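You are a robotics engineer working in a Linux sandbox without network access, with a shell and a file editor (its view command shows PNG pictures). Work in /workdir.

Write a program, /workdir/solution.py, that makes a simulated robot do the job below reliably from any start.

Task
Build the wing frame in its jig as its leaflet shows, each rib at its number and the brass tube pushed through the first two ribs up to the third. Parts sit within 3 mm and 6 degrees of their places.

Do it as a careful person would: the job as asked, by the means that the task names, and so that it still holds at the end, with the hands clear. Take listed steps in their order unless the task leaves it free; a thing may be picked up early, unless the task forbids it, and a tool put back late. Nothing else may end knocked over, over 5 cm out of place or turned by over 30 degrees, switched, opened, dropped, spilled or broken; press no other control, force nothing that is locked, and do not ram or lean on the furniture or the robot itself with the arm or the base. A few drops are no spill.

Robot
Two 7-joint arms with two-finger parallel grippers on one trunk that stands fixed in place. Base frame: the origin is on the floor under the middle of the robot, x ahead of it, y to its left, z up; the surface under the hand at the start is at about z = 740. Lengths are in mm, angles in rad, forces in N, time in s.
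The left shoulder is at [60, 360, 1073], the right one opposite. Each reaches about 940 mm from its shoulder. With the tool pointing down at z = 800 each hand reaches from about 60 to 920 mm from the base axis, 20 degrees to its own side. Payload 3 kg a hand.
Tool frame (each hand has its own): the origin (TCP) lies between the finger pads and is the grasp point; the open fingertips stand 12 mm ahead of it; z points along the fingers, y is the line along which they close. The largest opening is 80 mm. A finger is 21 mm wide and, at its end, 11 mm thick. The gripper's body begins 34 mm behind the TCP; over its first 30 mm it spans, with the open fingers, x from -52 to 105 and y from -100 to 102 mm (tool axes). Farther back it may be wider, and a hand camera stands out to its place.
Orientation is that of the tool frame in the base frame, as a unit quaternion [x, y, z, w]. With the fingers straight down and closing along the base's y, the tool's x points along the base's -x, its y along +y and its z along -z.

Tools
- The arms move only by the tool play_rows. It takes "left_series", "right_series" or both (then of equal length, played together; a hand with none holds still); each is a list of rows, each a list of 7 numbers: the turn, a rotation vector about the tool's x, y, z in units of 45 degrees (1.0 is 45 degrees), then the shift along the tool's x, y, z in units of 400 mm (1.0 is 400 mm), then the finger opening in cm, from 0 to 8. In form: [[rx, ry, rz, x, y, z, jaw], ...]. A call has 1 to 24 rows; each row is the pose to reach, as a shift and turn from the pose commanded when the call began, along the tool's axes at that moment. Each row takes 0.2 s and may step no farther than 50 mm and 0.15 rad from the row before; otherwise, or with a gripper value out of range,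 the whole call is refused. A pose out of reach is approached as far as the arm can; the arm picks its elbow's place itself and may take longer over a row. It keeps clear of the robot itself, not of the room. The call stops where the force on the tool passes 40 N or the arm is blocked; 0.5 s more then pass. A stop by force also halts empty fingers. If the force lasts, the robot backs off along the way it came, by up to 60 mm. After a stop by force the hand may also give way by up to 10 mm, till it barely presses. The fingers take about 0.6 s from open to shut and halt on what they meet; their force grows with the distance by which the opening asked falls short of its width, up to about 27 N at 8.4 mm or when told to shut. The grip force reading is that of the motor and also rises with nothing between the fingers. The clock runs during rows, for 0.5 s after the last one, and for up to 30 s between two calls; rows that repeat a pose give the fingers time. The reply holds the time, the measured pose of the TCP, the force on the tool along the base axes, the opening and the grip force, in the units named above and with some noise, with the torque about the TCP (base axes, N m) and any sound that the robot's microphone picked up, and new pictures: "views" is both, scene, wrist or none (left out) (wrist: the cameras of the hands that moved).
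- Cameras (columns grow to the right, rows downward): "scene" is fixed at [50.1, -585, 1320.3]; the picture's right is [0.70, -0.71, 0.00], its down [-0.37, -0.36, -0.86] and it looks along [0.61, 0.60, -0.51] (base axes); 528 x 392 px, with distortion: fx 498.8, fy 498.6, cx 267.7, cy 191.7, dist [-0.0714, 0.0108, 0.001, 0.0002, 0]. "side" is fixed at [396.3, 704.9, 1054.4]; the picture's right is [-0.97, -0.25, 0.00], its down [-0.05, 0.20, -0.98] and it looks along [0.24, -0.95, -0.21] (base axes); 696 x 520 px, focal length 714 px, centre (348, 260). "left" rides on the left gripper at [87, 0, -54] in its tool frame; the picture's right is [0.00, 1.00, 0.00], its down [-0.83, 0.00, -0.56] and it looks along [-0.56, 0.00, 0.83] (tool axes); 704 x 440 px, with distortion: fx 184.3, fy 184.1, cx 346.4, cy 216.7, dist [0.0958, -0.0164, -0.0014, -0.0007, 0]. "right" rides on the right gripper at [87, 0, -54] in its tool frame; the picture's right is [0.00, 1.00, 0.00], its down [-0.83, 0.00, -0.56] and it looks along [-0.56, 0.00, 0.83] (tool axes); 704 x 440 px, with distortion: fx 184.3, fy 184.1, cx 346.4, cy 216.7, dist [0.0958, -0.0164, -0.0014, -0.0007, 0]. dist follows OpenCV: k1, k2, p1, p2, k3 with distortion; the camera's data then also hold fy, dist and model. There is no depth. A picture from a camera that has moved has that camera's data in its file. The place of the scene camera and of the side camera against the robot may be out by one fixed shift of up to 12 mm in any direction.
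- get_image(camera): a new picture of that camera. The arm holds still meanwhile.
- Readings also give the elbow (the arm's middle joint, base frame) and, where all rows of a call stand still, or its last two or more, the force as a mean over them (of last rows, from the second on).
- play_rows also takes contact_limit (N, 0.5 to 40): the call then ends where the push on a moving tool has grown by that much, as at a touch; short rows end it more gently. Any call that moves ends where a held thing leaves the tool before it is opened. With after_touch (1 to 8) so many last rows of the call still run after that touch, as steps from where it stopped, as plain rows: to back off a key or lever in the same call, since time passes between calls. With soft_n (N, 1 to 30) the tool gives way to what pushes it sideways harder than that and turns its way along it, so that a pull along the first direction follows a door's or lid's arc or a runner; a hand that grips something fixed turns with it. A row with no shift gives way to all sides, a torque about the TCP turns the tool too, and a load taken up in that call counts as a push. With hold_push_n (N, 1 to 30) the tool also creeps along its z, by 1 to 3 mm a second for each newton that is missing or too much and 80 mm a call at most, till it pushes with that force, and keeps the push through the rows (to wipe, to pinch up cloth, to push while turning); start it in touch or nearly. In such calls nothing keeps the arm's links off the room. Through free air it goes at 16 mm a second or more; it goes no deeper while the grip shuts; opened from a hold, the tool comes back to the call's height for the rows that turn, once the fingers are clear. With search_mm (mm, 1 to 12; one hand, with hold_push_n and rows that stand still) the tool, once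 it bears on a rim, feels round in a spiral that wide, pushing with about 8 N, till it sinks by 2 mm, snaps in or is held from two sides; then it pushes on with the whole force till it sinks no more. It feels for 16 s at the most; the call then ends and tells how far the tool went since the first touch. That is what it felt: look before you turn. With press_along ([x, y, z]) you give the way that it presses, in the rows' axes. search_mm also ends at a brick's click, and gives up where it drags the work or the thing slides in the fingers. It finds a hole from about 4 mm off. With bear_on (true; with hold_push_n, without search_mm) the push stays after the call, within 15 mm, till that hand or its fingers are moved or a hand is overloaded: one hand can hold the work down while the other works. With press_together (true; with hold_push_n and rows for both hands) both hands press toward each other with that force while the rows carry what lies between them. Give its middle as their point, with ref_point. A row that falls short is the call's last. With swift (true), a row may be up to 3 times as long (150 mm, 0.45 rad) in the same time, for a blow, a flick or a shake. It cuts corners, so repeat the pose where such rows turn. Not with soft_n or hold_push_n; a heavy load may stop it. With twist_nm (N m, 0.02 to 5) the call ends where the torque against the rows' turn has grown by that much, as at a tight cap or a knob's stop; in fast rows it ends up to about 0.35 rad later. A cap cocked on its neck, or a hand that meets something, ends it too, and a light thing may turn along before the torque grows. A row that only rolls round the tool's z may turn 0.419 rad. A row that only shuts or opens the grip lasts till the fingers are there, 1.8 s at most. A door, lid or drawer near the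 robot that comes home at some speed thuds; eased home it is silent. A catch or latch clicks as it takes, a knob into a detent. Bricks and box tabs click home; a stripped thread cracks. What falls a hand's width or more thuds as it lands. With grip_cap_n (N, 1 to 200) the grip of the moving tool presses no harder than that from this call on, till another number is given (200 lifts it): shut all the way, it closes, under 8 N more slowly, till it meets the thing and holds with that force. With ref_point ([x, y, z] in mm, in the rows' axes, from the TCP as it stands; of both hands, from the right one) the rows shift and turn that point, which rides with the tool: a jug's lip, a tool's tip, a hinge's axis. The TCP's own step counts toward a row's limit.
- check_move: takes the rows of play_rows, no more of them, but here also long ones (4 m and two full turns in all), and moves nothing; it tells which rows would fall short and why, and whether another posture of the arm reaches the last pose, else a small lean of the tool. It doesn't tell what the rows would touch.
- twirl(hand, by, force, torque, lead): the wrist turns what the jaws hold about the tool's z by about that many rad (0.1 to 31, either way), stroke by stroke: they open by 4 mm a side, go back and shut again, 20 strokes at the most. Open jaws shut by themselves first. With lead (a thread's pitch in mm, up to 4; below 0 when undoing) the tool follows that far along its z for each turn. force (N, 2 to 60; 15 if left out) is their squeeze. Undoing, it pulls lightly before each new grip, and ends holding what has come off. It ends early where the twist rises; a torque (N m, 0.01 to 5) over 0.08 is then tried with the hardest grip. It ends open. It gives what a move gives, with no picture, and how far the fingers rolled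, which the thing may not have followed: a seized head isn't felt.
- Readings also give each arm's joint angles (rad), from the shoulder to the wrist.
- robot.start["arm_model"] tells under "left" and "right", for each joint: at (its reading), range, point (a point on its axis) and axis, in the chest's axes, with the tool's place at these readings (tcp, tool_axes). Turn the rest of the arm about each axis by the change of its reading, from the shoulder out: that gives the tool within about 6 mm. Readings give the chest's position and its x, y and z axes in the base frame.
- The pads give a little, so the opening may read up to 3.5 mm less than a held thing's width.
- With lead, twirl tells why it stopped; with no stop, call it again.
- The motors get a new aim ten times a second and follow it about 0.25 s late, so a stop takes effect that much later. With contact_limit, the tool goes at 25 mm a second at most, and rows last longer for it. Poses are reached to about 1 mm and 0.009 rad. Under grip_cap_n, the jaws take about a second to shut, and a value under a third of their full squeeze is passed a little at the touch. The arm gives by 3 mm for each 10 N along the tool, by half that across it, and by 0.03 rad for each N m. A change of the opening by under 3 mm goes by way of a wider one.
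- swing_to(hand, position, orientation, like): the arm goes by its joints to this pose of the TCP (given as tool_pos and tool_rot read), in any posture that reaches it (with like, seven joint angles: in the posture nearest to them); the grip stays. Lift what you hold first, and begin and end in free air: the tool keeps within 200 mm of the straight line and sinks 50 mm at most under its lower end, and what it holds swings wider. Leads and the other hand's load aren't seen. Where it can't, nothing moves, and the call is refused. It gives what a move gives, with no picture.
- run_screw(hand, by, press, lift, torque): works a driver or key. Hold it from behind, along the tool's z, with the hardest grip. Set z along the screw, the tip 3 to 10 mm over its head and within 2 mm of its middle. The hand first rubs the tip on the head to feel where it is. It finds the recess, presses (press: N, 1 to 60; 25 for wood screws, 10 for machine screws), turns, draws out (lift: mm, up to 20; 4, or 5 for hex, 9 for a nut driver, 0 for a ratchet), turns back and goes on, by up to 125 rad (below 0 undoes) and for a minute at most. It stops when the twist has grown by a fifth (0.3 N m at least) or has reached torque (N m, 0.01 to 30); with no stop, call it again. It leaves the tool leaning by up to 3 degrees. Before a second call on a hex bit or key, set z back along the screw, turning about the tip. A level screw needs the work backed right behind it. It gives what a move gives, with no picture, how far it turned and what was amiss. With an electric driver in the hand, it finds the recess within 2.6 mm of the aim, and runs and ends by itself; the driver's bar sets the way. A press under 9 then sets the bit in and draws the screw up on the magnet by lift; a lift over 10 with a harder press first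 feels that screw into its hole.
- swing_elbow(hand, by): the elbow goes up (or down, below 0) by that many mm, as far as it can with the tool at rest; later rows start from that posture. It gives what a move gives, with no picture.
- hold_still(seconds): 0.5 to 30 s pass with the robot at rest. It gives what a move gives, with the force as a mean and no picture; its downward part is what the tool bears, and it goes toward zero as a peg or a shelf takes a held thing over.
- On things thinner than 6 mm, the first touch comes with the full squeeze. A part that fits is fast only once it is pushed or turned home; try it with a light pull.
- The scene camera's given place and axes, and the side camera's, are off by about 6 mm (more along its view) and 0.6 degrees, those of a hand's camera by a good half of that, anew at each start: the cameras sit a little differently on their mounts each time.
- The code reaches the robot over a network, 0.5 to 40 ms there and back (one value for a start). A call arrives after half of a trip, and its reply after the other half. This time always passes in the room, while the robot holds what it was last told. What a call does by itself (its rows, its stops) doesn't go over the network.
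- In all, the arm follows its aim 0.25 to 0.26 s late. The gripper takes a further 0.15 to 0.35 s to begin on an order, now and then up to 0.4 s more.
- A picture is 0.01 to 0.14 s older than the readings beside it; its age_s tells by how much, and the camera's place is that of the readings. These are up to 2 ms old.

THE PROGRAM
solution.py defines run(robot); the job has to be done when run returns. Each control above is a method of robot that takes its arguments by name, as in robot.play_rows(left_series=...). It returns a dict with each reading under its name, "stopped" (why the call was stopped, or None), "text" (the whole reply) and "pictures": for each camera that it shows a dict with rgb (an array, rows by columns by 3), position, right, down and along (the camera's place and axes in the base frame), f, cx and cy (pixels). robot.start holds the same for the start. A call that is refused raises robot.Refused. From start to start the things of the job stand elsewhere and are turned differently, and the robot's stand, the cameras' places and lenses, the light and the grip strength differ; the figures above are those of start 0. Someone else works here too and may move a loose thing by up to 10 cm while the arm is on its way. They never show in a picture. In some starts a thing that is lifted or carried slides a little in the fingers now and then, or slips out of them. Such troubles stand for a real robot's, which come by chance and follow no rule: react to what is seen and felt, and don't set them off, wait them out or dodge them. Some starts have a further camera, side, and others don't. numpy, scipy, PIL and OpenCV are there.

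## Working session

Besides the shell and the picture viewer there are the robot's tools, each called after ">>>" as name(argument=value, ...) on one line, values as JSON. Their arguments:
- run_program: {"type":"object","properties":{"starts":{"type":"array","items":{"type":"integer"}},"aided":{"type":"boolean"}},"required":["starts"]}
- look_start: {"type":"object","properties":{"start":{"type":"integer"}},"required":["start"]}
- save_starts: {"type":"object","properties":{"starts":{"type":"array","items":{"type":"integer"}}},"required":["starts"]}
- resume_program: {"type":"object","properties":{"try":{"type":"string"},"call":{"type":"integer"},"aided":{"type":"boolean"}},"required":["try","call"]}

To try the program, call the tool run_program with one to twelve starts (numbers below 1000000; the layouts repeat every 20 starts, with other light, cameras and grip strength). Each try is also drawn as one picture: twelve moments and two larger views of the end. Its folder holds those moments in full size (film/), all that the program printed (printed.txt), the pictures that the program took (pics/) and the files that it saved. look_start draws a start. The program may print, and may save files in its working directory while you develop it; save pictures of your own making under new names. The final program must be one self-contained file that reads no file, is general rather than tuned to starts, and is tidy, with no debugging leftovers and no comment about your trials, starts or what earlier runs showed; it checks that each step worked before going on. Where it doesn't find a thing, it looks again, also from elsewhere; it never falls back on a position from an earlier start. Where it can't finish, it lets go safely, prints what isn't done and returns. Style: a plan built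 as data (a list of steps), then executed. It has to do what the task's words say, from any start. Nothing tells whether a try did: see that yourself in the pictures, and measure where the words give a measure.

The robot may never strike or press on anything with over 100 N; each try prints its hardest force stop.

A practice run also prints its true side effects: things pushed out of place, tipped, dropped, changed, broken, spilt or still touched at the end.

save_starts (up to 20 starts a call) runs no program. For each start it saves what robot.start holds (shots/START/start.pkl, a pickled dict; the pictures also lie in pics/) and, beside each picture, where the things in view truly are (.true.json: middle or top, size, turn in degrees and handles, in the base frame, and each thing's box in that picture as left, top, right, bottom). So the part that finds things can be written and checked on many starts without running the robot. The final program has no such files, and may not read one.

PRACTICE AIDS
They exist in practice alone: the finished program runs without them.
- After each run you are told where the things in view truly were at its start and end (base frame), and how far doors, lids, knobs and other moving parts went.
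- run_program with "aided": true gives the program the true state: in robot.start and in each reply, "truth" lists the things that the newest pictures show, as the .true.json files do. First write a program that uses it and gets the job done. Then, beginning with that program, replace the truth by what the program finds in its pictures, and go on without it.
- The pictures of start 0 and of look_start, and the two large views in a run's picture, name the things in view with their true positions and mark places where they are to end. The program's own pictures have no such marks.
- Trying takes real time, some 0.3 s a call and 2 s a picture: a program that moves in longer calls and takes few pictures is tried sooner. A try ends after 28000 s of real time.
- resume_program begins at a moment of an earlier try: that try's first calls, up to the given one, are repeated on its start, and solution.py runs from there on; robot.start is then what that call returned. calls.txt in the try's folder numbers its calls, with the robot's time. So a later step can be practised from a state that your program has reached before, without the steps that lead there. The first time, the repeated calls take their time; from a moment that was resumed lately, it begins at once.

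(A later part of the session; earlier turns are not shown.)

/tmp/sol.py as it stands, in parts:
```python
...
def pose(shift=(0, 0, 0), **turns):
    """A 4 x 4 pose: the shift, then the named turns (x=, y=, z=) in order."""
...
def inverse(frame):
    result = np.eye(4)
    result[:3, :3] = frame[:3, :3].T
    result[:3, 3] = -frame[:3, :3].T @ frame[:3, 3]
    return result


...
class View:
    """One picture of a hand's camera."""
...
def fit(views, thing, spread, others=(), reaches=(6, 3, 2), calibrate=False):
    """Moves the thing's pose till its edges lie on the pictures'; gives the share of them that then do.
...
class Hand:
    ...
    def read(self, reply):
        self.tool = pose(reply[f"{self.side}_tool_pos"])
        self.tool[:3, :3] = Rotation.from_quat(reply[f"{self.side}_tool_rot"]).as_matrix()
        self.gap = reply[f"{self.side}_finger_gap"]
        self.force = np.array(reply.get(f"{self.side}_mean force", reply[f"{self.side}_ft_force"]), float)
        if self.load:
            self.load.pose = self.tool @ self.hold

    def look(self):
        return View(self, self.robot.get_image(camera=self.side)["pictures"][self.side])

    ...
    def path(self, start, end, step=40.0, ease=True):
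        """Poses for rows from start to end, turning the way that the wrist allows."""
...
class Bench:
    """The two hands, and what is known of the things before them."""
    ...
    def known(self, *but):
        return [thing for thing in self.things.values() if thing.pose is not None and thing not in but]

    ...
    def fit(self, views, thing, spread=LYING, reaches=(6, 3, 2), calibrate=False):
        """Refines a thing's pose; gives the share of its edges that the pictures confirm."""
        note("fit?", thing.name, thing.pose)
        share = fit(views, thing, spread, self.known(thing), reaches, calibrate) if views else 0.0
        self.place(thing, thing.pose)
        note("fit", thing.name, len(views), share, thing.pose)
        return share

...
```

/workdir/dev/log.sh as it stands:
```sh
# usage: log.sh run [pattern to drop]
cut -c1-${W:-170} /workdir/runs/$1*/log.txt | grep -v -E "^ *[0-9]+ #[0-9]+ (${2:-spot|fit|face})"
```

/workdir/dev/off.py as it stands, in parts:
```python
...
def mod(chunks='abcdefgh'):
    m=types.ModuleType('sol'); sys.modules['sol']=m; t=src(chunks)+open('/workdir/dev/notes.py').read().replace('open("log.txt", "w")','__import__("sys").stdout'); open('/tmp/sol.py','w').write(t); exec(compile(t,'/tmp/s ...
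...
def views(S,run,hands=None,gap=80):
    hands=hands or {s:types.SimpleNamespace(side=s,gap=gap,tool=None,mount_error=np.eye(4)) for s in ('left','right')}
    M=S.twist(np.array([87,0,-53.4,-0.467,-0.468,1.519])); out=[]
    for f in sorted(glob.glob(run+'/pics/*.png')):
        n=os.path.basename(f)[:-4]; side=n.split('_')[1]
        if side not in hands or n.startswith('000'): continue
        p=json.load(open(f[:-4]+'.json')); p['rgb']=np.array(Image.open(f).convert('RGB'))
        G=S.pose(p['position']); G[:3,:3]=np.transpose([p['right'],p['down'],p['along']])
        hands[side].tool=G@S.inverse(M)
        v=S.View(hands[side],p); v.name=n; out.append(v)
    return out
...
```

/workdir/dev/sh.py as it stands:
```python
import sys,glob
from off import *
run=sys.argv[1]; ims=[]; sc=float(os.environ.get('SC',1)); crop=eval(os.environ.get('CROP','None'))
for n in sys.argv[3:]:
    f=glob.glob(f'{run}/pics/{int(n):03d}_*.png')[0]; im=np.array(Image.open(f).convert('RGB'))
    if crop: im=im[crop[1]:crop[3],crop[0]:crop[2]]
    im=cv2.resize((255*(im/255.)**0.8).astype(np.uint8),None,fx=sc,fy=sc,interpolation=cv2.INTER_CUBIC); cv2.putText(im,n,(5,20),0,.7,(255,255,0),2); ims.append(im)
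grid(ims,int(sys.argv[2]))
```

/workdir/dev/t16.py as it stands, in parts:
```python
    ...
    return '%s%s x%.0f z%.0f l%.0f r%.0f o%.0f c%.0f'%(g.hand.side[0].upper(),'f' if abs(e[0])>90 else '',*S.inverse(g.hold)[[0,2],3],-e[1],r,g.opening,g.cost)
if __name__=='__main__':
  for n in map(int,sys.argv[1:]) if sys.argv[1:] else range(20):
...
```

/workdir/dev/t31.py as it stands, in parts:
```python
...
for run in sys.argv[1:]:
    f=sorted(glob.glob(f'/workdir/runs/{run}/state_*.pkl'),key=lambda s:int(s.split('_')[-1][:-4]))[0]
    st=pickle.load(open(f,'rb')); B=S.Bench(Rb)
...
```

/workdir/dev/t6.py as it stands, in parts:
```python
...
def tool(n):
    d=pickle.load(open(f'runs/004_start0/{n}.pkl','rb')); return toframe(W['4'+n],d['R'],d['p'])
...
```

```bash
cd /workdir/dev; cat > t33.py <<'E'
# in-hand z slide: compare fits with the truth
from off import *
from layouts import Rb
import re
S=mod('abcde'); S.QUIET|={'fit','spot','face'}
def load(f):
    p=json.load(open(f[:-4]+'.json')); p['rgb']=np.array(Image.open(f).convert('RGB'))
    G=S.pose(p['position']); G[:3,:3]=np.transpose([p['right'],p['down'],p['along']]); return p,G
def held(run):
    log=open(f'/workdir/runs/{run}/log.txt').read().split('\n'); calls=[l.split() for l in open(f'/workdir/runs/{run}/calls.txt')]
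    imgs=[int(c[0]) for c in calls if c[-1]=='get_image']; files=[f for f in sorted(glob.glob(f'/workdir/runs/{run}/pics/*.png')) if not os.path.basename(f).startswith('000')]
    M={}
    for f in glob.glob(f'/workdir/runs/{run}/state_*.pkl'):
        n=int(f.split('_')[-1][:-4])
        if n in imgs:
            g=files[imgs.index(n)]; side=g.split('_')[-1][:-4]; st=pickle.load(open(f,'rb'))
            M[side]=S.inverse(st['hands'][side=='left']['tool'])@load(g)[1]
    last=None
    for l in log:
        m=re.match(r' *\d+ #(\d+) STATE seat',l)
        if m: last=int(m[1])
        m=re.match(r' *\d+ #(\d+) T-held (.*?) \((.*?)\)',l)
        if m and last and int(m[1])-last<7:
            st=pickle.load(open(f'/workdir/runs/{run}/state_{last}.pkl','rb')); B=S.Bench(Rb)
            for n,p in st['poses'].items(): B.things[n].pose=p
            for h,d in zip(B.hands,st['hands']): h.__dict__.update(d); h.load=d['load'] and B.things[d['load']]
            h=[h for h in B.hands if h.load][0]; f=files[imgs.index(int(m[1]))]; p,G=load(f)
            h.tool=G@S.inverse(M[h.side]); h.load.pose=h.tool@h.hold
            yield B,h,S.View(h,p),np.array(m[3].split(),float),f
            last=None
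if __name__=='__main__':
  R={}
  for run in sys.argv[1:]:
    for B,h,v,tr,f in held(run):
        out=[]; P=h.load.pose
        for sp,re_ in (((4,.3,4,.3,4,.3),(6,3,2)),((.5,.3,5,.2,.3,.2),(9,6,3,2)),((.2,.3,8,.1,.1,.1),(9,6,3,2))):
            h.load.pose=P; s=S.fit([v],h.load,sp,B.known(h.load),re_); out.append((S.inverse(P)@h.load.pose)[2,3])
        R.setdefault(h.load.kind,[]).append([tr[2],*out,s])
  for k,r in R.items():
      r=np.array(r); print(k,len(r)); print(r[np.argsort(r[:,0])][:12].T); e=r[:,1:4]-r[:,:1]; print('mean',e.mean(0),'sd',e.std(0),'max',abs(e).max(0))
E
python t33.py 025_start{20,21,28,33,36} 022_start{3,5,7}
```

```text
block 8
[[-1.82 -0.42 -0.23 -0.11 -0.03  0.14  0.19  0.45]
 [-0.14  0.18  0.   -0.19  0.   -0.51 -0.43  0.7 ]
 [-2.69 -0.81  0.   -0.19  0.    0.35 -0.47  0.41]
 [-2.64 -0.75  0.   -0.18  0.    1.23 -0.46  0.35]
 [ 0.83  0.62  0.    0.92  0.    0.47  0.93  0.93]]
mean [ 0.18 -0.19 -0.08] sd [0.69 0.38 0.55] max [1.68 0.87 1.09]
strip 32
[[-1.06 -1.06 -1.05 -0.92 -0.73 -0.71 -0.61 -0.53 -0.41 -0.3  -0.28 -0.14]
 [ 0.   -2.4  -1.31  0.54 -0.66 -1.27 -0.59 -0.81  0.96  0.   -1.32 -0.87]
 [ 0.   -2.06 -1.18  0.4  -0.73 -0.55 -1.89 -0.99  0.25  0.   -0.4  -1.42]
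 [ 0.   -2.13 -1.27 -0.2  -0.78 -0.25 -2.02 -1.02 -0.12  0.   -0.34 -1.51]
 [ 0.    0.92  0.8   0.91  0.89  0.89  0.91  0.92  0.92  0.    0.73  0.9 ]]
mean [-0.32 -0.4  -0.42] sd [0.74 0.71 0.69] max [1.46 2.14 2.29]
rib 48
[[-3.9  -3.78 -2.8  -2.56 -2.25 -2.12 -1.94 -1.79 -1.74 -1.67 -1.23 -1.04]
 [-2.02  0.    0.   -2.79 -0.11 -0.95  0.2  -0.58  0.3   0.9  -0.8   0.08]
 [-3.8   0.    0.   -2.21 -1.92 -2.01 -1.79 -1.62 -0.45 -2.84 -0.23 -0.36]
 [-3.78  0.    0.   -2.14 -2.   -2.06 -1.87 -1.69 -0.47  0.78 -0.17 -0.37]
 [ 0.76  0.    0.    0.77  0.86  0.87  0.91  0.88  0.81  0.73  0.88  0.92]]
mean [0.37 0.46 0.54] sd [1.26 1.05 1.06] max [3.78 4.2  4.21]
```

```bash
cd /workdir; grep -E "press|poke" runs/025_start33/log.txt | sed -n 1,32p | cut -c1-120; grep -E "press|poke" runs/025_start21/log.txt | sed -n 8,30p | cut -c1-120;  grep -E "press|poke" runs/025_start33/log.txt | tail -22 | cut -c1-120; sed -n 158,170p runs/025_start33/calls.txt
```

```text
 229 #117 press (-0.40 0.40 -7.50) (0.58 -0.04 0.15)
 230 #118 press (-0.20 0.60 -15.90) (0.44 0.04 0.29)
 232 #119 press (-0.10 0.60 -15.90) (-0.80 0.13 4.59)
 232 #119 poke 0 0 16 [-0.27 -0.01 0.01 | -0.13 -0.02 -0.01] (-0.80 0.13 4.59)
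 285 #164 press (0.20 -0.10 -9.10) (0.14 0.08 -0.05)
 287 #165 press (0.40 -0.10 -17.70) (0.31 0.17 0.09)
 288 #166 press (-0.90 -1.00 -23.10) (-1.19 -0.33 1.71)
 290 #167 press (-1.20 -0.50 -24.10) (-0.42 -0.24 3.67)
 291 #168 press (-1.10 -0.50 -24.10) (-0.87 -0.06 4.88)
 291 #168 poke 0 0 24 [-0.44 0.84 -0.48 | -0.24 0.10 0.04] (-0.06 0.87 4.88)
 386 #249 press (-0.10 -0.50 -9.10) (0.21 0.03 0.03)
 387 #250 press (-0.30 -0.60 -18.10) (-0.01 0.04 -0.16)
 389 #251 press (-0.60 -0.80 -19.50) (-0.55 -0.26 3.17)
 391 #252 press (-0.50 -0.80 -19.50) (-1.10 -0.48 4.84)
 391 #252 poke 0 0 19 [-0.23 0.43 -0.42 | -0.06 0.24 0.03] (-0.43 1.12 4.84)
 518 #342 press (0.10 0.20 -8.80) (-0.05 0.17 -0.14)
 519 #343 press (0.40 0.20 -10.50) (-1.14 -0.74 3.68)
 521 #344 press (0.10 0.30 -10.50) (0.51 -0.45 4.03)
 523 #345 press (-0.10 0.30 -10.50) (0.32 0.08 4.37)
 523 #345 poke 0 0 12 [0.25 0.63 1.06 | -0.21 0.21 0.07] (0.12 -0.31 4.37)
 576 #390 press (0.20 0.10 -9.90) (0.11 0.01 -0.03)
 577 #391 press (-0.30 0.10 -18.50) (-0.08 0.21 0.25)
 579 #392 press (0.00 0.30 -24.30) (-0.26 -0.87 1.47)
 581 #393 press (0.10 0.20 -24.30) (-0.30 -0.18 4.00)
 581 #393 poke 0 0 24 [0.20 0.38 0.50 | 0.20 -0.16 -0.29] (-0.30 -0.18 4.00)
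 631 #438 press (0.20 -0.30 -9.50) (0.16 0.03 0.01)
 633 #439 press (-0.10 -0.30 -14.30) (-0.63 1.02 2.15)
 635 #440 press (-0.20 -0.20 -14.30) (0.69 0.04 4.91)
 635 #440 poke 0 0 14 [-0.11 0.15 -0.07 | -0.05 -0.17 0.02] (0.70 0.04 4.91)
 689 #487 press (0.60 -0.30 -9.00) (-0.02 0.10 0.20)
 691 #488 press (0.70 -0.10 -14.10) (-0.90 -0.27 1.96)
 692 #489 press (0.70 0.00 -14.10) (-0.06 -1.05 4.25)
 229 #121 press (-0.20 0.10 -23.80) (-0.66 0.00 1.50)
 230 #122 press (-0.60 -0.10 -24.10) (-0.88 -0.23 3.55)
 231 #123 press (-0.80 -0.40 -24.20) (0.13 0.13 4.00)
 233 #124 press (-0.60 -0.50 -24.30) (-0.91 -0.35 5.23)
 233 #124 poke 0 0 24 [-0.42 0.71 -0.47 | -0.13 -0.11 0.20] (-0.35 0.91 5.23)
 380 #243 press (-1.50 0.30 -8.70) (-0.18 0.49 0.50)
 382 #244 press (-1.60 0.30 -11.40) (-1.17 0.46 2.20)
 384 #245 press (-2.10 0.70 -12.90) (-1.70 0.30 3.27)
 386 #246 press (-2.60 1.00 -14.90) (-1.37 0.40 3.16)
 387 #247 press (-2.50 1.10 -15.40) (-0.40 0.02 3.64)
 389 #248 press (-2.40 1.00 -15.90) (0.39 -0.19 3.76)
 390 #249 press (-2.20 0.90 -17.00) (0.30 0.51 3.19)
 392 #250 press (-1.90 1.00 -17.70) (0.18 0.42 4.35)
 393 #251 press (-1.70 1.20 -18.00) (0.05 -0.19 4.43)
 395 #252 press (-1.60 1.20 -19.00) (0.59 0.15 3.42)
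 396 #253 press (-1.30 1.50 -20.10) (0.57 0.21 4.00)
 398 #254 press (-1.30 1.50 -20.10) (0.16 -0.71 4.92)
 398 #254 poke 0 0 19 [0.78 0.51 -0.91 | 0.00 -0.18 -0.16] (-0.72 -0.13 4.92)
 496 #323 press (-0.30 0.20 -9.30) (0.12 0.19 0.26)
 498 #324 press (-0.70 0.60 -13.00) (-1.11 0.29 1.96)
 499 #325 press (-0.90 0.60 -18.20) (-1.11 0.33 1.68)
 501 #326 press (-1.10 0.50 -19.30) (-1.12 -0.33 4.13)
 503 #327 press (-1.10 0.30 -19.30) (-0.87 0.26 4.90)
 788 #572 poke -1 0 14 [-0.93 -0.74 -0.11 | 0.07 0.05 0.11] (-1.04 -0.54 4.90)
 835 #612 press (0.00 0.30 -8.90) (-0.05 0.16 0.39)
 838 #613 press (0.00 0.40 -14.00) (-0.47 1.06 2.17)
 840 #614 press (-0.10 0.50 -14.00) (0.14 0.89 4.84)
 840 #614 poke 0 0 14 [0.13 0.17 0.17 | 0.18 0.15 -0.07] (0.14 0.89 4.84)
 889 #655 press (-0.50 0.20 -8.10) (0.33 -0.06 -0.08)
 891 #656 press (-0.60 0.30 -13.10) (-0.78 -0.35 2.35)
 893 #657 press (-0.50 0.20 -13.10) (-0.47 0.28 4.54)
 893 #657 poke 0 0 14 [-0.46 0.20 0.36 | 0.03 0.16 -0.08] (-0.47 0.29 4.54)
 944 #700 press (0.30 -0.20 -4.60) (-0.51 -0.06 2.13)
 946 #701 press (-0.10 -0.50 -4.60) (0.35 0.19 4.12)
 948 #702 press (0.30 -0.50 -4.60) (-0.91 0.19 4.47)
 950 #703 press (0.50 -0.50 -4.60) (-0.24 0.17 4.23)
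 950 #703 poke 0 0 11 [-0.28 -0.63 6.80 | -0.12 -0.42 -0.07] (0.17 0.24 4.23)
 957 #711 press (0.50 0.40 -4.70) (-0.87 0.35 2.61)
 959 #712 press (0.70 0.40 -4.70) (-1.01 0.41 4.39)
 959 #712 poke -1 0 11 [-0.74 -0.42 6.39 | 0.05 -0.09 0.01] (0.41 1.01 4.39)
 965 #720 press (0.50 -0.20 -4.50) (-0.77 0.32 2.10)
 967 #721 press (0.70 -0.30 -8.70) (-0.07 0.03 1.33)
 969 #722 press (1.00 -0.20 -8.90) (-0.87 -0.98 3.97)
 971 #723 press (1.00 -0.10 -8.90) (-0.75 -0.60 4.29)
 971 #723 poke 1 0 11 [1.14 0.08 1.71 | -0.36 -0.01 0.50] (-0.60 0.75 4.29)
158 302.6 s play_rows
159 303.3 s play_rows
160 304.0 s play_rows
161 304.8 s play_rows
162 305.5 s play_rows
163 306.2 s play_rows
164 307.8 s play_rows
165 309.3 s play_rows
166 310.8 s play_rows
167 312.4 s play_rows
168 313.9 s play_rows
169 315.8 s play_rows
170 318.4 s play_rows
```

```bash
cd /workdir; W=170 sh dev/log.sh 025_start28 'spot|fit|face|STATE|ribs|press|found' | cut -c6- | sed -n 1,22p; sed -n 48,70p runs/025_start28/calls.txt | tr '\n' ';'; echo; sed -n 790,801p runs/025_start33/calls.txt | tr '\n' ';'; python - <<'E'
import json,glob
for r,k in (('025_start28',slice(18,26)),('025_start33',slice(-8,None)),('025_start36',slice(-8,None))):
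    print(r)
    for f in sorted(glob.glob(f'/workdir/runs/{r}/pics/*.json'),key=lambda s:int(s.split('/')[-1].split('_')[0]))[k]:
        p=json.load(open(f)); print(f.split('/')[-1],p['position'],p['along'])
E
```

```text
#0 STEP find the jig and the parts 0
#40 mount right [4.35 0.23 6.89 | 0.03 -0.35 0.02]
#40 mount left [0.56 0.96 2.41 | 0.04 0.25 -0.23]
#49 STEP set the tip block on its pins 0
#49 route tip block 22.57 Lf x-3 z15.0 l-8 r0 o42 c10 drag:L y-14 l0 by(-24 42)
#55 route tip block 22.57 Lf x-3 z15.0 l-8 r0 o42 c10 drag:L y-14 l-0 by(-24 42)
#64 shove down False (-0.75 -0.20 -3.66) (-0.50 -0.40 -0.60)
#65 SETBACK the left hand fell short: out of reach 
#70 T-moved tip block (793.00 183.00 750.00 3.00 0.00) (768.00 126.00 750.00 5.00 0.00)
#90 STEP set the tip block on its pins 1
#90 route tip block 20.65 Lf x-3 z15.0 l-8 r0 o42 c10 drag:L y-19 l-0 by(-21 12)
#96 route tip block 20.65 Lf x-3 z15.0 l-8 r0 o42 c10 drag:L y-19 l0 by(-21 12)
#105 shove down True (0.05 -0.12 0.87) (0.20 0.10 -0.60)
#107 shoved (-20.45 11.38 1.17) (-20.78 12.00 0.00) (1.50 -1.10 4.40)
#108 route tip block 9.73 Lf x-3 z15.0 l-8 r0 o42 c10 None
#110 T-moved tip block (768.00 126.00 750.00 5.00 0.00) (755.00 137.00 750.00 5.00 0.00)
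#114 route tip block 16.23 Lf x-3 z18.0 l-8 r5 o44 c16 None
#116 last look tip block 0.95 [-0.35 0.09 -0.15 | -0.00 -0.00 0.03]
#127 gripped tip block 29.40 (-0.44 -0.18 -0.02) (-0.09 0.13 0.05)
#132 T-held tip block (0.45 0.07 -0.03) (-90.00 4.00)
#132 HOLD tip block 0.62 [-1.27 0.44 -1.14 | 0.01 0.15 0.35] 29.40
#144 poke 0 0 16 [0.61 -0.39 -0.09 | -0.05 0.10 0.19] (-0.07 -0.40 4.38)
48 105.2 s play_rows;49 105.2 s get_image;50 129.4 s play_rows;51 129.4 s get_image;52 131.3 s play_rows;53 131.3 s get_image;54 133.5 s play_rows;55 133.5 s get_image;56 145.0 s play_rows;57 147.2 s play_rows;58 147.9 s play_rows;59 148.6 s play_rows;60 149.3 s play_rows;61 150.0 s play_rows;62 150.7 s play_rows;63 151.4 s play_rows;64 154.2 s play_rows;65 157.1 s play_rows;66 159.3 s play_rows;67 163.8 s play_rows;68 164.6 s play_rows;69 169.9 s play_rows;70 169.9 s get_image;
790 1238.3 s play_rows;791 1241.6 s play_rows;792 1241.6 s get_image;793 1243.2 s play_rows;794 1246.4 s play_rows;795 1246.4 s get_image;796 1248.8 s play_rows;797 1248.8 s get_image;798 1249.8 s play_rows;799 1250.5 s play_rows;800 1255.9 s play_rows;801 1256.8 s play_rows;025_start28
052_right.json [567.4, -80.1, 863.9] [0.1268, -0.6861, -0.7163]
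059_left.json [543.8, 194.1, 909.9] [0.3292, 0.0158, -0.9441]
062_left.json [613.3, 199.0, 909.6] [0.329, 0.0159, -0.9442]
064_left.json [674.3, 203.4, 909.7] [0.3292, 0.0159, -0.9441]
067_left.json [729.8, 235.4, 887.3] [0.0225, -0.4407, -0.8974]
069_left.json [679.7, 232.4, 938.8] [0.0227, -0.4407, -0.8974]
071_left.json [758.5, 236.1, 937.3] [0.0214, -0.4406, -0.8975]
089_right.json [644.7, -250.4, 999.9] [0.0008, 0.2061, -0.9785]
025_start33
833_left.json [705.0, 141.2, 1001.1] [0.0022, -0.2127, -0.9772]
839_right.json [504.7, -294.7, 893.2] [0.0185, 0.7815, -0.6236]
841_right.json [624.3, -296.4, 892.9] [0.0185, 0.7847, -0.6197]
843_right.json [564.8, -296.7, 893.3] [0.019, 0.7846, -0.6198]
845_right.json [524.6, -322.8, 886.4] [0.0192, 0.7844, -0.6199]
848_right.json [530.4, -30.3, 887.2] [0.0187, 0.7845, -0.6198]
851_right.json [609.5, -215.9, 997.8] [0.001, 0.217, -0.9761]
853_right.json [610.2, -94.7, 1000.1] [-0.0004, 0.2107, -0.9775]
025_start36
1236_right.json [679.7, -45.8, 999.7] [0.0006, 0.2152, -0.9766]
1242_left.json [680.2, 284.8, 999.3] [-0.0039, -0.2129, -0.977]
1244_left.json [679.1, 165.2, 999.4] [0.0039, -0.2093, -0.9779]
1246_left.json [679.2, 44.4, 998.9] [0.0041, -0.2093, -0.9779]
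1251_right.json [735.2, -342.6, 889.3] [-0.0005, 0.5709, -0.821]
1253_right.json [794.0, -341.7, 889.5] [-0.0009, 0.5709, -0.8211]
1255_right.json [685.8, -343.8, 938.8] [-0.0003, 0.5707, -0.8211]
1257_right.json [756.7, -366.7, 888.9] [-0.0007, 0.5708, -0.8211]
```

```bash
cd /workdir; grep -E "#(36[2-9]|37[0-9]|39[0-9]|4[0-2][0-9]) " runs/025_start21/log.txt | grep -v -E "rib [1-7]|ribs" | cut -c6-130 | head -70; grep -E "#(73[4-9]|7[4-6][0-9]) " runs/025_start33/log.txt | cut -c6-130
```

```text
#362 shoved (-47.66 0.97 -4.17) (-48.00 -0.04 -0.00) (0.60 0.00 2.70)
#363 route trailing edge 14.18 R x-55 z9.5 l0 r6 o25 c14 None
#366 T-moved upper spar (791.00 -70.00 761.00 -90.00 0.00) (773.00 -72.00 761.00 -87.00 0.00)
#366 T-moved trailing edge (873.00 -70.00 761.00 -90.00 0.00) (855.00 -67.00 761.00 -86.00 0.00)
#366 T-moved tube (755.00 -15.00 744.00 91.00 0.00) (741.00 -15.00 744.00 93.00 180.00)
#366 T-moved stick holder (825.00 -70.00 751.00 -90.00 0.00) (807.00 -70.00 751.00 -87.00 0.00)
#372 fit trailing edge 4 0.00 [827.65 -69.24 758.18 | -0.01 -0.00 90.04]
#372 spot trailing edge 0.12 [839.65 -67.74 758.18 | -0.01 -0.00 90.04]
#372 fit trailing edge 4 0.58 [855.15 -67.22 758.25 | -0.01 -0.00 93.48]
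#372 SETBACK the trailing edge is not where it was 
#395 fit rib holder 9 0.65 [636.04 216.34 740.00 | -0.00 0.00 -8.03]
#395 spot trailing edge 0.34 [842.80 -67.62 758.25 | -0.01 -0.00 98.17]
#395 fit trailing edge 6 0.98 [855.31 -67.16 758.38 | -0.02 -0.00 93.36]
#395 found trailing edge 0.34 0.98 [855.31 -67.16 758.38 | -0.02 -0.00 93.36]
#395 spot upper spar 0.90 [773.75 -72.81 758.29 | 0.00 0.01 93.18]
#395 fit upper spar 6 0.92 [773.49 -71.79 758.29 | 0.00 0.00 93.29]
#395 found upper spar 0.90 0.92 [773.49 -71.79 758.29 | 0.00 0.00 93.29]
#395 spot tube 0.66 [825.46 16.92 744.00 | 0.00 0.00 175.09]
#395 fit tube 6 0.24 [825.44 17.13 743.14 | -0.00 -0.78 175.26]
#395 found tube 0.66 0.24 [825.44 17.13 743.14 | -0.00 -0.78 175.26]
#395 fit stick holder 6 0.56 [804.47 -69.63 740.00 | -0.00 0.00 4.16]
#395 fit rib holder 6 0.87 [636.11 216.45 740.00 | -0.00 0.00 -8.01]
#395 STEP lay the trailing edge 1
#395 SETBACK the trailing edge was not found 
#413 spot jig 0.65 [638.00 -74.00 754.20 | 0.00 0.00 0.00]
#413 fit jig 6 0.90 [639.03 -69.84 754.20 | -0.00 -0.00 0.11]
#413 fit jig 6 0.08 [636.79 -76.60 754.20 | 0.00 -0.00 179.88]
#413 spot stick holder 0.64 [793.03 -71.49 740.00 | 0.00 0.00 4.00]
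#413 fit stick holder 6 0.68 [794.11 -70.74 740.00 | -0.00 -0.00 3.63]
#413 spot rib holder 0.62 [634.00 216.00 740.00 | 0.00 0.00 -8.00]
#413 fit rib holder 6 0.72 [635.70 216.36 740.00 | 0.00 0.00 -7.94]
#413 fit leaflet 6 0.76 [888.57 20.18 740.00 | -0.00 -0.00 0.09]
#420 fit rib holder 9 0.67 [636.02 216.32 740.00 | 0.00 0.00 -8.02]
#420 spot trailing edge 0.21 [832.61 -68.94 758.25 | -0.01 -0.00 100.21]
#420 fit trailing edge 6 0.09 [836.83 -70.03 758.23 | -0.01 -0.00 101.77]
#420 found trailing edge 0.21 0.09 [836.83 -70.03 758.23 | -0.01 -0.00 101.77]
#420 spot upper spar 0.88 [772.10 -72.62 758.29 | 0.00 0.00 93.27]
#420 fit upper spar 6 0.95 [773.52 -71.71 758.43 | 0.00 0.00 93.45]
#420 found upper spar 0.88 0.95 [773.52 -71.71 758.43 | 0.00 0.00 93.45]
#420 spot tube 0.73 [741.70 -15.28 744.00 | -0.00 0.00 90.63]
#420 fit tube 6 0.92 [740.52 -16.96 747.02 | 0.01 1.05 92.52]
#420 found tube 0.73 0.92 [740.52 -16.96 747.02 | 0.01 1.05 92.52]
#420 fit stick holder 6 0.72 [794.11 -70.74 740.00 | -0.00 -0.00 3.63]
#420 fit rib holder 6 0.93 [635.70 216.36 740.00 | 0.00 0.00 -7.94]
#420 STEP lay the trailing edge 2
#734 fit jig 4 0.93 [589.14 -169.65 754.04 | 0.01 -0.04 -0.04]
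#734 fit upper spar 4 0.96 [556.09 -151.68 783.63 | -0.56 -1.40 90.34]
#734 PLACED upper spar 0.96 [1.15 -0.46 3.11 | -0.52 -1.39 0.39] (1.19 1.45 6.68)
#734 SETBACK the upper spar is not in its place 
#750 spot jig 0.64 [590.00 -167.00 754.20 | 0.00 0.00 0.00]
#750 fit jig 6 0.84 [589.42 -169.45 754.20 | -0.00 -0.00 0.05]
#750 fit jig 6 0.13 [590.31 -164.84 754.20 | 0.00 0.00 178.96]
#750 spot stick holder 0.90 [777.42 -169.28 740.00 | 0.00 0.00 0.00]
#750 fit stick holder 6 0.89 [775.45 -169.84 740.00 | 0.00 -0.00 0.01]
#750 spot rib holder 0.96 [620.00 142.00 740.00 | 0.00 0.00 0.00]
#750 fit rib holder 6 0.83 [621.42 141.77 740.00 | -0.00 0.00 0.44]
#750 fit leaflet 6 0.80 [838.17 -79.66 740.00 | 0.00 -0.00 0.16]
#750 spot upper spar 0.35 [565.23 -161.11 783.64 | -0.56 -1.40 89.90]
#750 fit upper spar 6 0.47 [561.85 -159.52 783.68 | -0.56 -1.40 89.85]
#750 found upper spar 0.35 0.47 [561.85 -159.52 783.68 | -0.56 -1.40 89.85]
#750 spot tube 0.69 [718.45 -96.35 744.00 | -0.00 -0.00 72.01]
#750 fit tube 6 0.97 [715.42 -95.95 752.88 | -0.48 -12.86 76.25]
#750 found tube 0.69 0.97 [715.42 -95.95 752.88 | -0.48 -12.86 76.25]
#750 fit stick holder 6 0.97 [775.29 -169.72 740.00 | 0.00 -0.00 0.07]
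#750 fit rib holder 6 0.83 [621.42 141.77 740.00 | -0.00 0.00 0.44]
#750 STEP lay the upper spar 1
#750 route upper spar 8.00 R x-55 z9.5 l0 r0 o13 c8 None
#764 fit upper spar 5 0.23 [558.42 -160.38 783.55 | -0.60 -1.38 91.39]
#764 spot upper spar 0.11 [566.35 -149.02 783.68 | -0.56 -1.40 89.85]
#764 fit upper spar 5 0.06 [564.02 -149.01 783.68 | -0.53 -1.41 88.65]
#764 SETBACK the upper spar is not where it was 
```

```bash
cd /workdir; grep -h " found " runs/025*/log.txt | sed 's/^ *[0-9]* #[0-9]* found //; s/\[.*//' | awk '{n=NF; k=$1; if ($1=="rib") k=$1$2; a[k]=a[k]" "$(n-1)"/"$n} END {for (k in a) print k, a[k]}' | sort | cut -c1-260; grep -h -E "(spot|fit) stick holder [0-9.]+ " runs/025*/log.txt | grep -E "spot|holder 6" | awk '{printf "%s %s %s %s | ", $3, $6, $7, $8} NR%6==0 {print ""}' | head -20
```

```text
1041  not/found
614  not/found
684  not/found
746  not/found
994  not/found
leading  0.87/0.99 0.80/0.98 0.80/0.99 0.72/0.91 0.88/0.99 0.83/0.99 0.82/0.97 0.80/0.97 0.85/0.98 0.80/0.95 0.85/0.99 0.82/0.97
lower  0.96/0.98 0.90/0.92 0.94/0.98 0.94/0.98 0.95/0.97 0.91/0.96 0.94/0.98 0.87/0.92 0.92/0.99 0.94/0.95
rib1  0.91/0.91 0.89/0.83 0.93/0.91 0.87/0.72 0.92/0.98 0.90/0.82 0.93/0.91 0.86/0.81 0.92/0.96 0.91/0.89 0.89/0.96 0.90/0.86 0.87/0.96 0.85/0.79 0.90/0.97 0.90/0.98
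rib2  0.88/0.97 0.89/0.86 0.85/0.89 0.93/0.98 0.83/0.91 0.89/0.86 0.85/0.91 0.92/0.95 0.86/0.96 0.85/0.97 0.83/0.96 0.86/0.98 0.82/0.97 0.90/0.97 0.83/0.96 0.84/0.95
rib3  0.77/0.85 0.83/0.81 0.86/0.74 0.80/0.87 0.88/0.84 0.83/0.81 0.87/0.78 0.79/0.94 0.79/0.87 0.86/0.88 0.90/0.87 0.85/0.89 0.91/0.88 0.82/0.93 0.81/0.76 0.89/0.96
rib4  0.93/0.97 0.94/0.94 0.92/0.97 0.91/0.84 0.87/0.85 0.93/0.91 0.94/0.96 0.91/0.97 0.93/0.96 0.89/0.93 0.87/0.96 0.90/0.86 0.84/0.97 0.91/0.95 0.90/0.98 0.87/0.96
rib5  0.82/0.91 0.86/0.87 0.00/0.04 0.00/0.01 0.81/0.84 0.85/0.77 0.79/0.87 0.86/0.81 0.80/0.81 0.85/0.76 0.75/0.92 0.80/0.86 0.83/0.84 0.87/0.87 0.83/0.85 0.91/0.87 0.71/0.83 0.81/0.73 0.85/0.76
rib6  0.91/0.96 0.90/0.96 0.92/0.98 0.84/0.97 0.93/0.97 0.88/0.84 0.93/0.97 0.83/0.86 0.93/0.93 0.88/0.90 0.94/0.95 0.90/0.95 0.86/0.96 0.84/0.94 0.87/0.91 0.82/0.97 0.93/0.96 0.86/0.96 0.85/0.94
rib7  0.86/0.83 0.90/0.92 0.84/0.87 0.94/0.97 0.89/0.77 0.91/0.83 0.86/0.80 0.93/0.93 0.88/0.77 0.92/0.83 0.85/0.84 0.87/0.76 0.89/0.81 0.90/0.90 0.86/0.87 0.89/0.94 0.82/0.72 0.89/0.95 0.94/0.97
tip  0.85/0.96 0.88/0.96 0.87/0.98 0.88/0.99 0.87/0.96 0.85/0.96 0.90/0.97 0.84/0.97 0.82/0.97 0.86/0.98
trailing  0.97/0.99 0.94/0.92 0.94/0.93 0.94/0.96 0.34/0.98 0.21/0.09 0.26/0.06 0.95/0.99 0.94/0.98 0.96/0.98 0.92/0.96 0.96/0.97 0.89/0.93 0.94/0.99 0.95/0.95 0.83/0.96
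tube  0.96/0.98 0.97/0.98 0.97/0.97 0.94/0.97 0.91/0.96 0.93/0.92 0.90/0.91 0.66/0.24 0.73/0.92 0.61/0.00 0.68/0.90 0.65/0.99 0.74/0.89 0.96/0.98 0.96/0.96 0.97/0.95 0.94/0.93 0.73/0.98 0.69/0.97 0.78/0.96 0.87/0.98 0.90/0.97 0.88/0.97 0.94/0.89 0.88/0.98
upper  0.96/0.98 0.94/0.97 0.93/0.97 0.92/0.93 0.90/0.94 0.88/0.90 0.92/0.93 0.90/0.92 0.88/0.95 0.77/0.91 0.94/0.98 0.94/0.98 0.96/0.98 0.93/0.95 0.95/0.97 0.90/0.91 0.92/0.98 0.35/0.47 0.56/0.49 0.95/0.97 0.93/0.91 0.96/0.98 0.88/0.97 0.95/0.98
spot 0.53 [775.65 -168.53 | fit 6 0.44 [774.25 | spot 0.53 [776.83 -169.58 | fit 6 0.69 [774.27 | fit 6 0.94 [774.27 | spot 0.79 [776.89 -171.83 | 
fit 6 0.92 [774.52 | fit 6 0.96 [774.15 | spot 0.80 [774.95 -169.78 | spot 0.78 [776.99 -169.79 | fit 6 0.92 [774.48 | fit 6 0.94 [774.08 | 
spot 0.38 [823.30 -66.03 | fit 6 0.19 [823.04 | spot 0.41 [827.00 -69.45 | fit 6 0.55 [824.91 | fit 6 0.74 [824.91 | spot 0.51 [827.04 -69.67 | 
fit 6 0.45 [825.10 | fit 6 0.85 [825.13 | spot 0.69 [829.19 -69.58 | spot 0.65 [803.20 -69.80 | fit 6 0.54 [804.34 | fit 6 0.56 [804.47 | 
spot 0.64 [793.03 -71.49 | fit 6 0.68 [794.11 | fit 6 0.72 [794.11 | spot 0.67 [792.98 -73.64 | fit 6 0.72 [789.40 | fit 6 0.77 [789.40 | 
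spot 0.44 [765.32 -102.16 | fit 6 0.25 [767.09 | spot 0.45 [768.60 -101.83 | fit 6 0.57 [765.60 | fit 6 0.95 [765.61 | spot 0.43 [764.86 -101.74 | 
fit 6 0.58 [765.75 | fit 6 0.93 [765.75 | spot 0.83 [764.76 -101.73 | spot 0.45 [814.55 -205.54 | fit 6 0.47 [815.95 | spot 0.45 [810.41 -203.72 | 
fit 6 0.52 [812.40 | fit 6 0.90 [812.40 | spot 0.43 [812.56 -203.83 | fit 6 0.42 [812.59 | fit 6 0.81 [812.61 | spot 0.45 [810.38 -203.91 | 
spot 0.43 [810.52 -203.67 | fit 6 0.52 [811.29 | fit 6 0.78 [812.68 | spot 0.48 [776.38 -171.50 | fit 6 0.37 [775.53 | spot 0.48 [777.25 -169.53 | 
fit 6 0.59 [774.86 | fit 6 0.90 [774.89 | spot 0.90 [777.42 -169.28 | fit 6 0.89 [775.45 | fit 6 0.97 [775.29 | spot 0.88 [775.45 -169.17 | 
spot 0.42 [828.49 -223.39 | fit 6 0.40 [826.27 | spot 0.44 [829.12 -220.04 | fit 6 0.50 [824.75 | fit 6 0.91 [824.73 | spot 0.79 [826.99 -220.19 | 
fit 6 0.90 [825.10 | fit 6 0.92 [824.65 | spot 0.80 [827.69 -220.65 | spot 0.80 [827.34 -219.93 | fit 6 0.84 [824.78 | fit 6 0.86 [824.63 | 
spot 0.78 [827.56 -219.27 | fit 6 0.90 [825.26 | fit 6 0.95 [824.79 | 
```

```bash
cd /workdir; ls runs/025_start21/pics | grep png | awk -F_ '$1>440 && $1<520' | tr '\n' ' '; cat dev/layouts.py; cat dev/t18.py
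```

```text
446_right.png 448_right.png 450_right.png 455_left.png 457_left.png 459_left.png 463_left.png 465_left.png 467_left.png 493_right.png 495_right.png 497_right.png 502_left.png 504_left.png 506_left.png 510_left.png 512_left.png 514_left.png from off import *
import re,ast
def truths():
    D={}
    for l in open('/workdir/all.txt'):
        if l.startswith('====='): cur=int(l.split()[1]);D[cur]={}
        else:
            m=re.match(r'\s+(.*?) (\[.*?\]) (\[.*?\]) (\S+) (\[.*\])',l)
            D[cur].setdefault(m[1],[]).append((np.array(ast.literal_eval(m[2])),float(m[4])))
    return D
D=truths()
class Rb: start={f'{s}_{k}':v for s in('left','right') for k,v in dict(tool_pos=[430,470 if s=='left' else -470,1010],tool_rot=[0,1,0,0],finger_gap=80,ft_force=[0,0,0]).items()}
ORD='first second third fourth fifth sixth seventh'.split(); SLOT={5:0,3:1,7:2,1:3,4:4,6:5,2:6}
def bench(S,n):
    pose=S.pose; d=D[n]; B=S.Bench(Rb); K=B.things
    c,y=d['wing jig'][0]; B.jig.pose=pose((c[0],c[1],754.2),z=y+90)
    jx,jy=(589,-170) if n==0 else c[:2]
    B.leaflet.pose=pose((jx+250,jy+90,740))
    c,y=d['balsa trailing edge'][0]; B.rack.pose=pose((c[0],c[1],740),z=y+90)@pose((-48,0,0))
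    for nm,x in (('trailing edge',48),('leading edge',21),('lower spar',-2),('upper spar',-25)): K[nm].pose=B.rack.pose@pose((x,0,18),z=90)
    c,y=d['balsa tip block'][0]; K['tip block'].pose=pose((c[0],c[1],740),z=y+90)
    c,y=d['brass joiner tube'][0]; y=y if y>0 else y+180; K['tube'].pose=pose(c,z=y,y=-12 if n in(8,13) else 0)
    for k in range(7):
        if ORD[k]+' rib' in d:
            c,y=d[ORD[k]+' rib'][0]; t=K[f'rib {k+1}']; mid=(t.shape.low+t.shape.high)[0]/2
            B.holder.pose=pose((c[0],c[1],740),z=y)@pose((-S.SLOTS[SLOT[k+1]],15.5-mid,0)); break
    for k in range(7): K[f'rib {k+1}'].pose=B.holder.pose@pose((S.SLOTS[SLOT[k+1]],-15.5,12),z=90)
    return B
from layouts import *
S=mod('abcdef'); pose=S.pose
out=[]
S.note=lambda *a: out.append(' '.join(map(S._fmt,a[1:])))
for n in map(int,sys.argv[1:]):
    B=bench(S,n); K=B.things; t0=time.time(); out.clear()
    for nm in ['tip block','lower spar','leading edge','trailing edge',*[f'rib {k}' for k in range(1,8)],'upper spar','tube']:
        p=K[nm]; home=B.jig.pose@p.home
        st=[home] if nm!='tube' else [home@pose((x,0,0)) for x in (42,95)]
        if nm=='trailing edge': K['upper spar'].pose=K['upper spar'].pose@pose((0,10,0))
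        if nm[:3] in os.environ.get('W','tip lea tra tub'):
            try:
                for _ in range(5):
                    r=S.choose_route(B,p,st)
                    if r.push: p.pose=r.source
                    elif r.grip.rest is not None: p.pose=r.grip.rest
                    else: break
            except S.Setback as e: out.append('FAIL '+nm)
        p.pose=home; B.built.append(p)
    print(n,'%.0fs'%(time.time()-t0),re.sub(r'\.\d\d|None|tip |ing edge| r0| l0| z9.5','',' | '.join(out)),flush=True)
```

```bash
cd /workdir; SC=1 python dev/sh.py runs/025_start21 2 493 495 497 506
```

```text
(no output)
```

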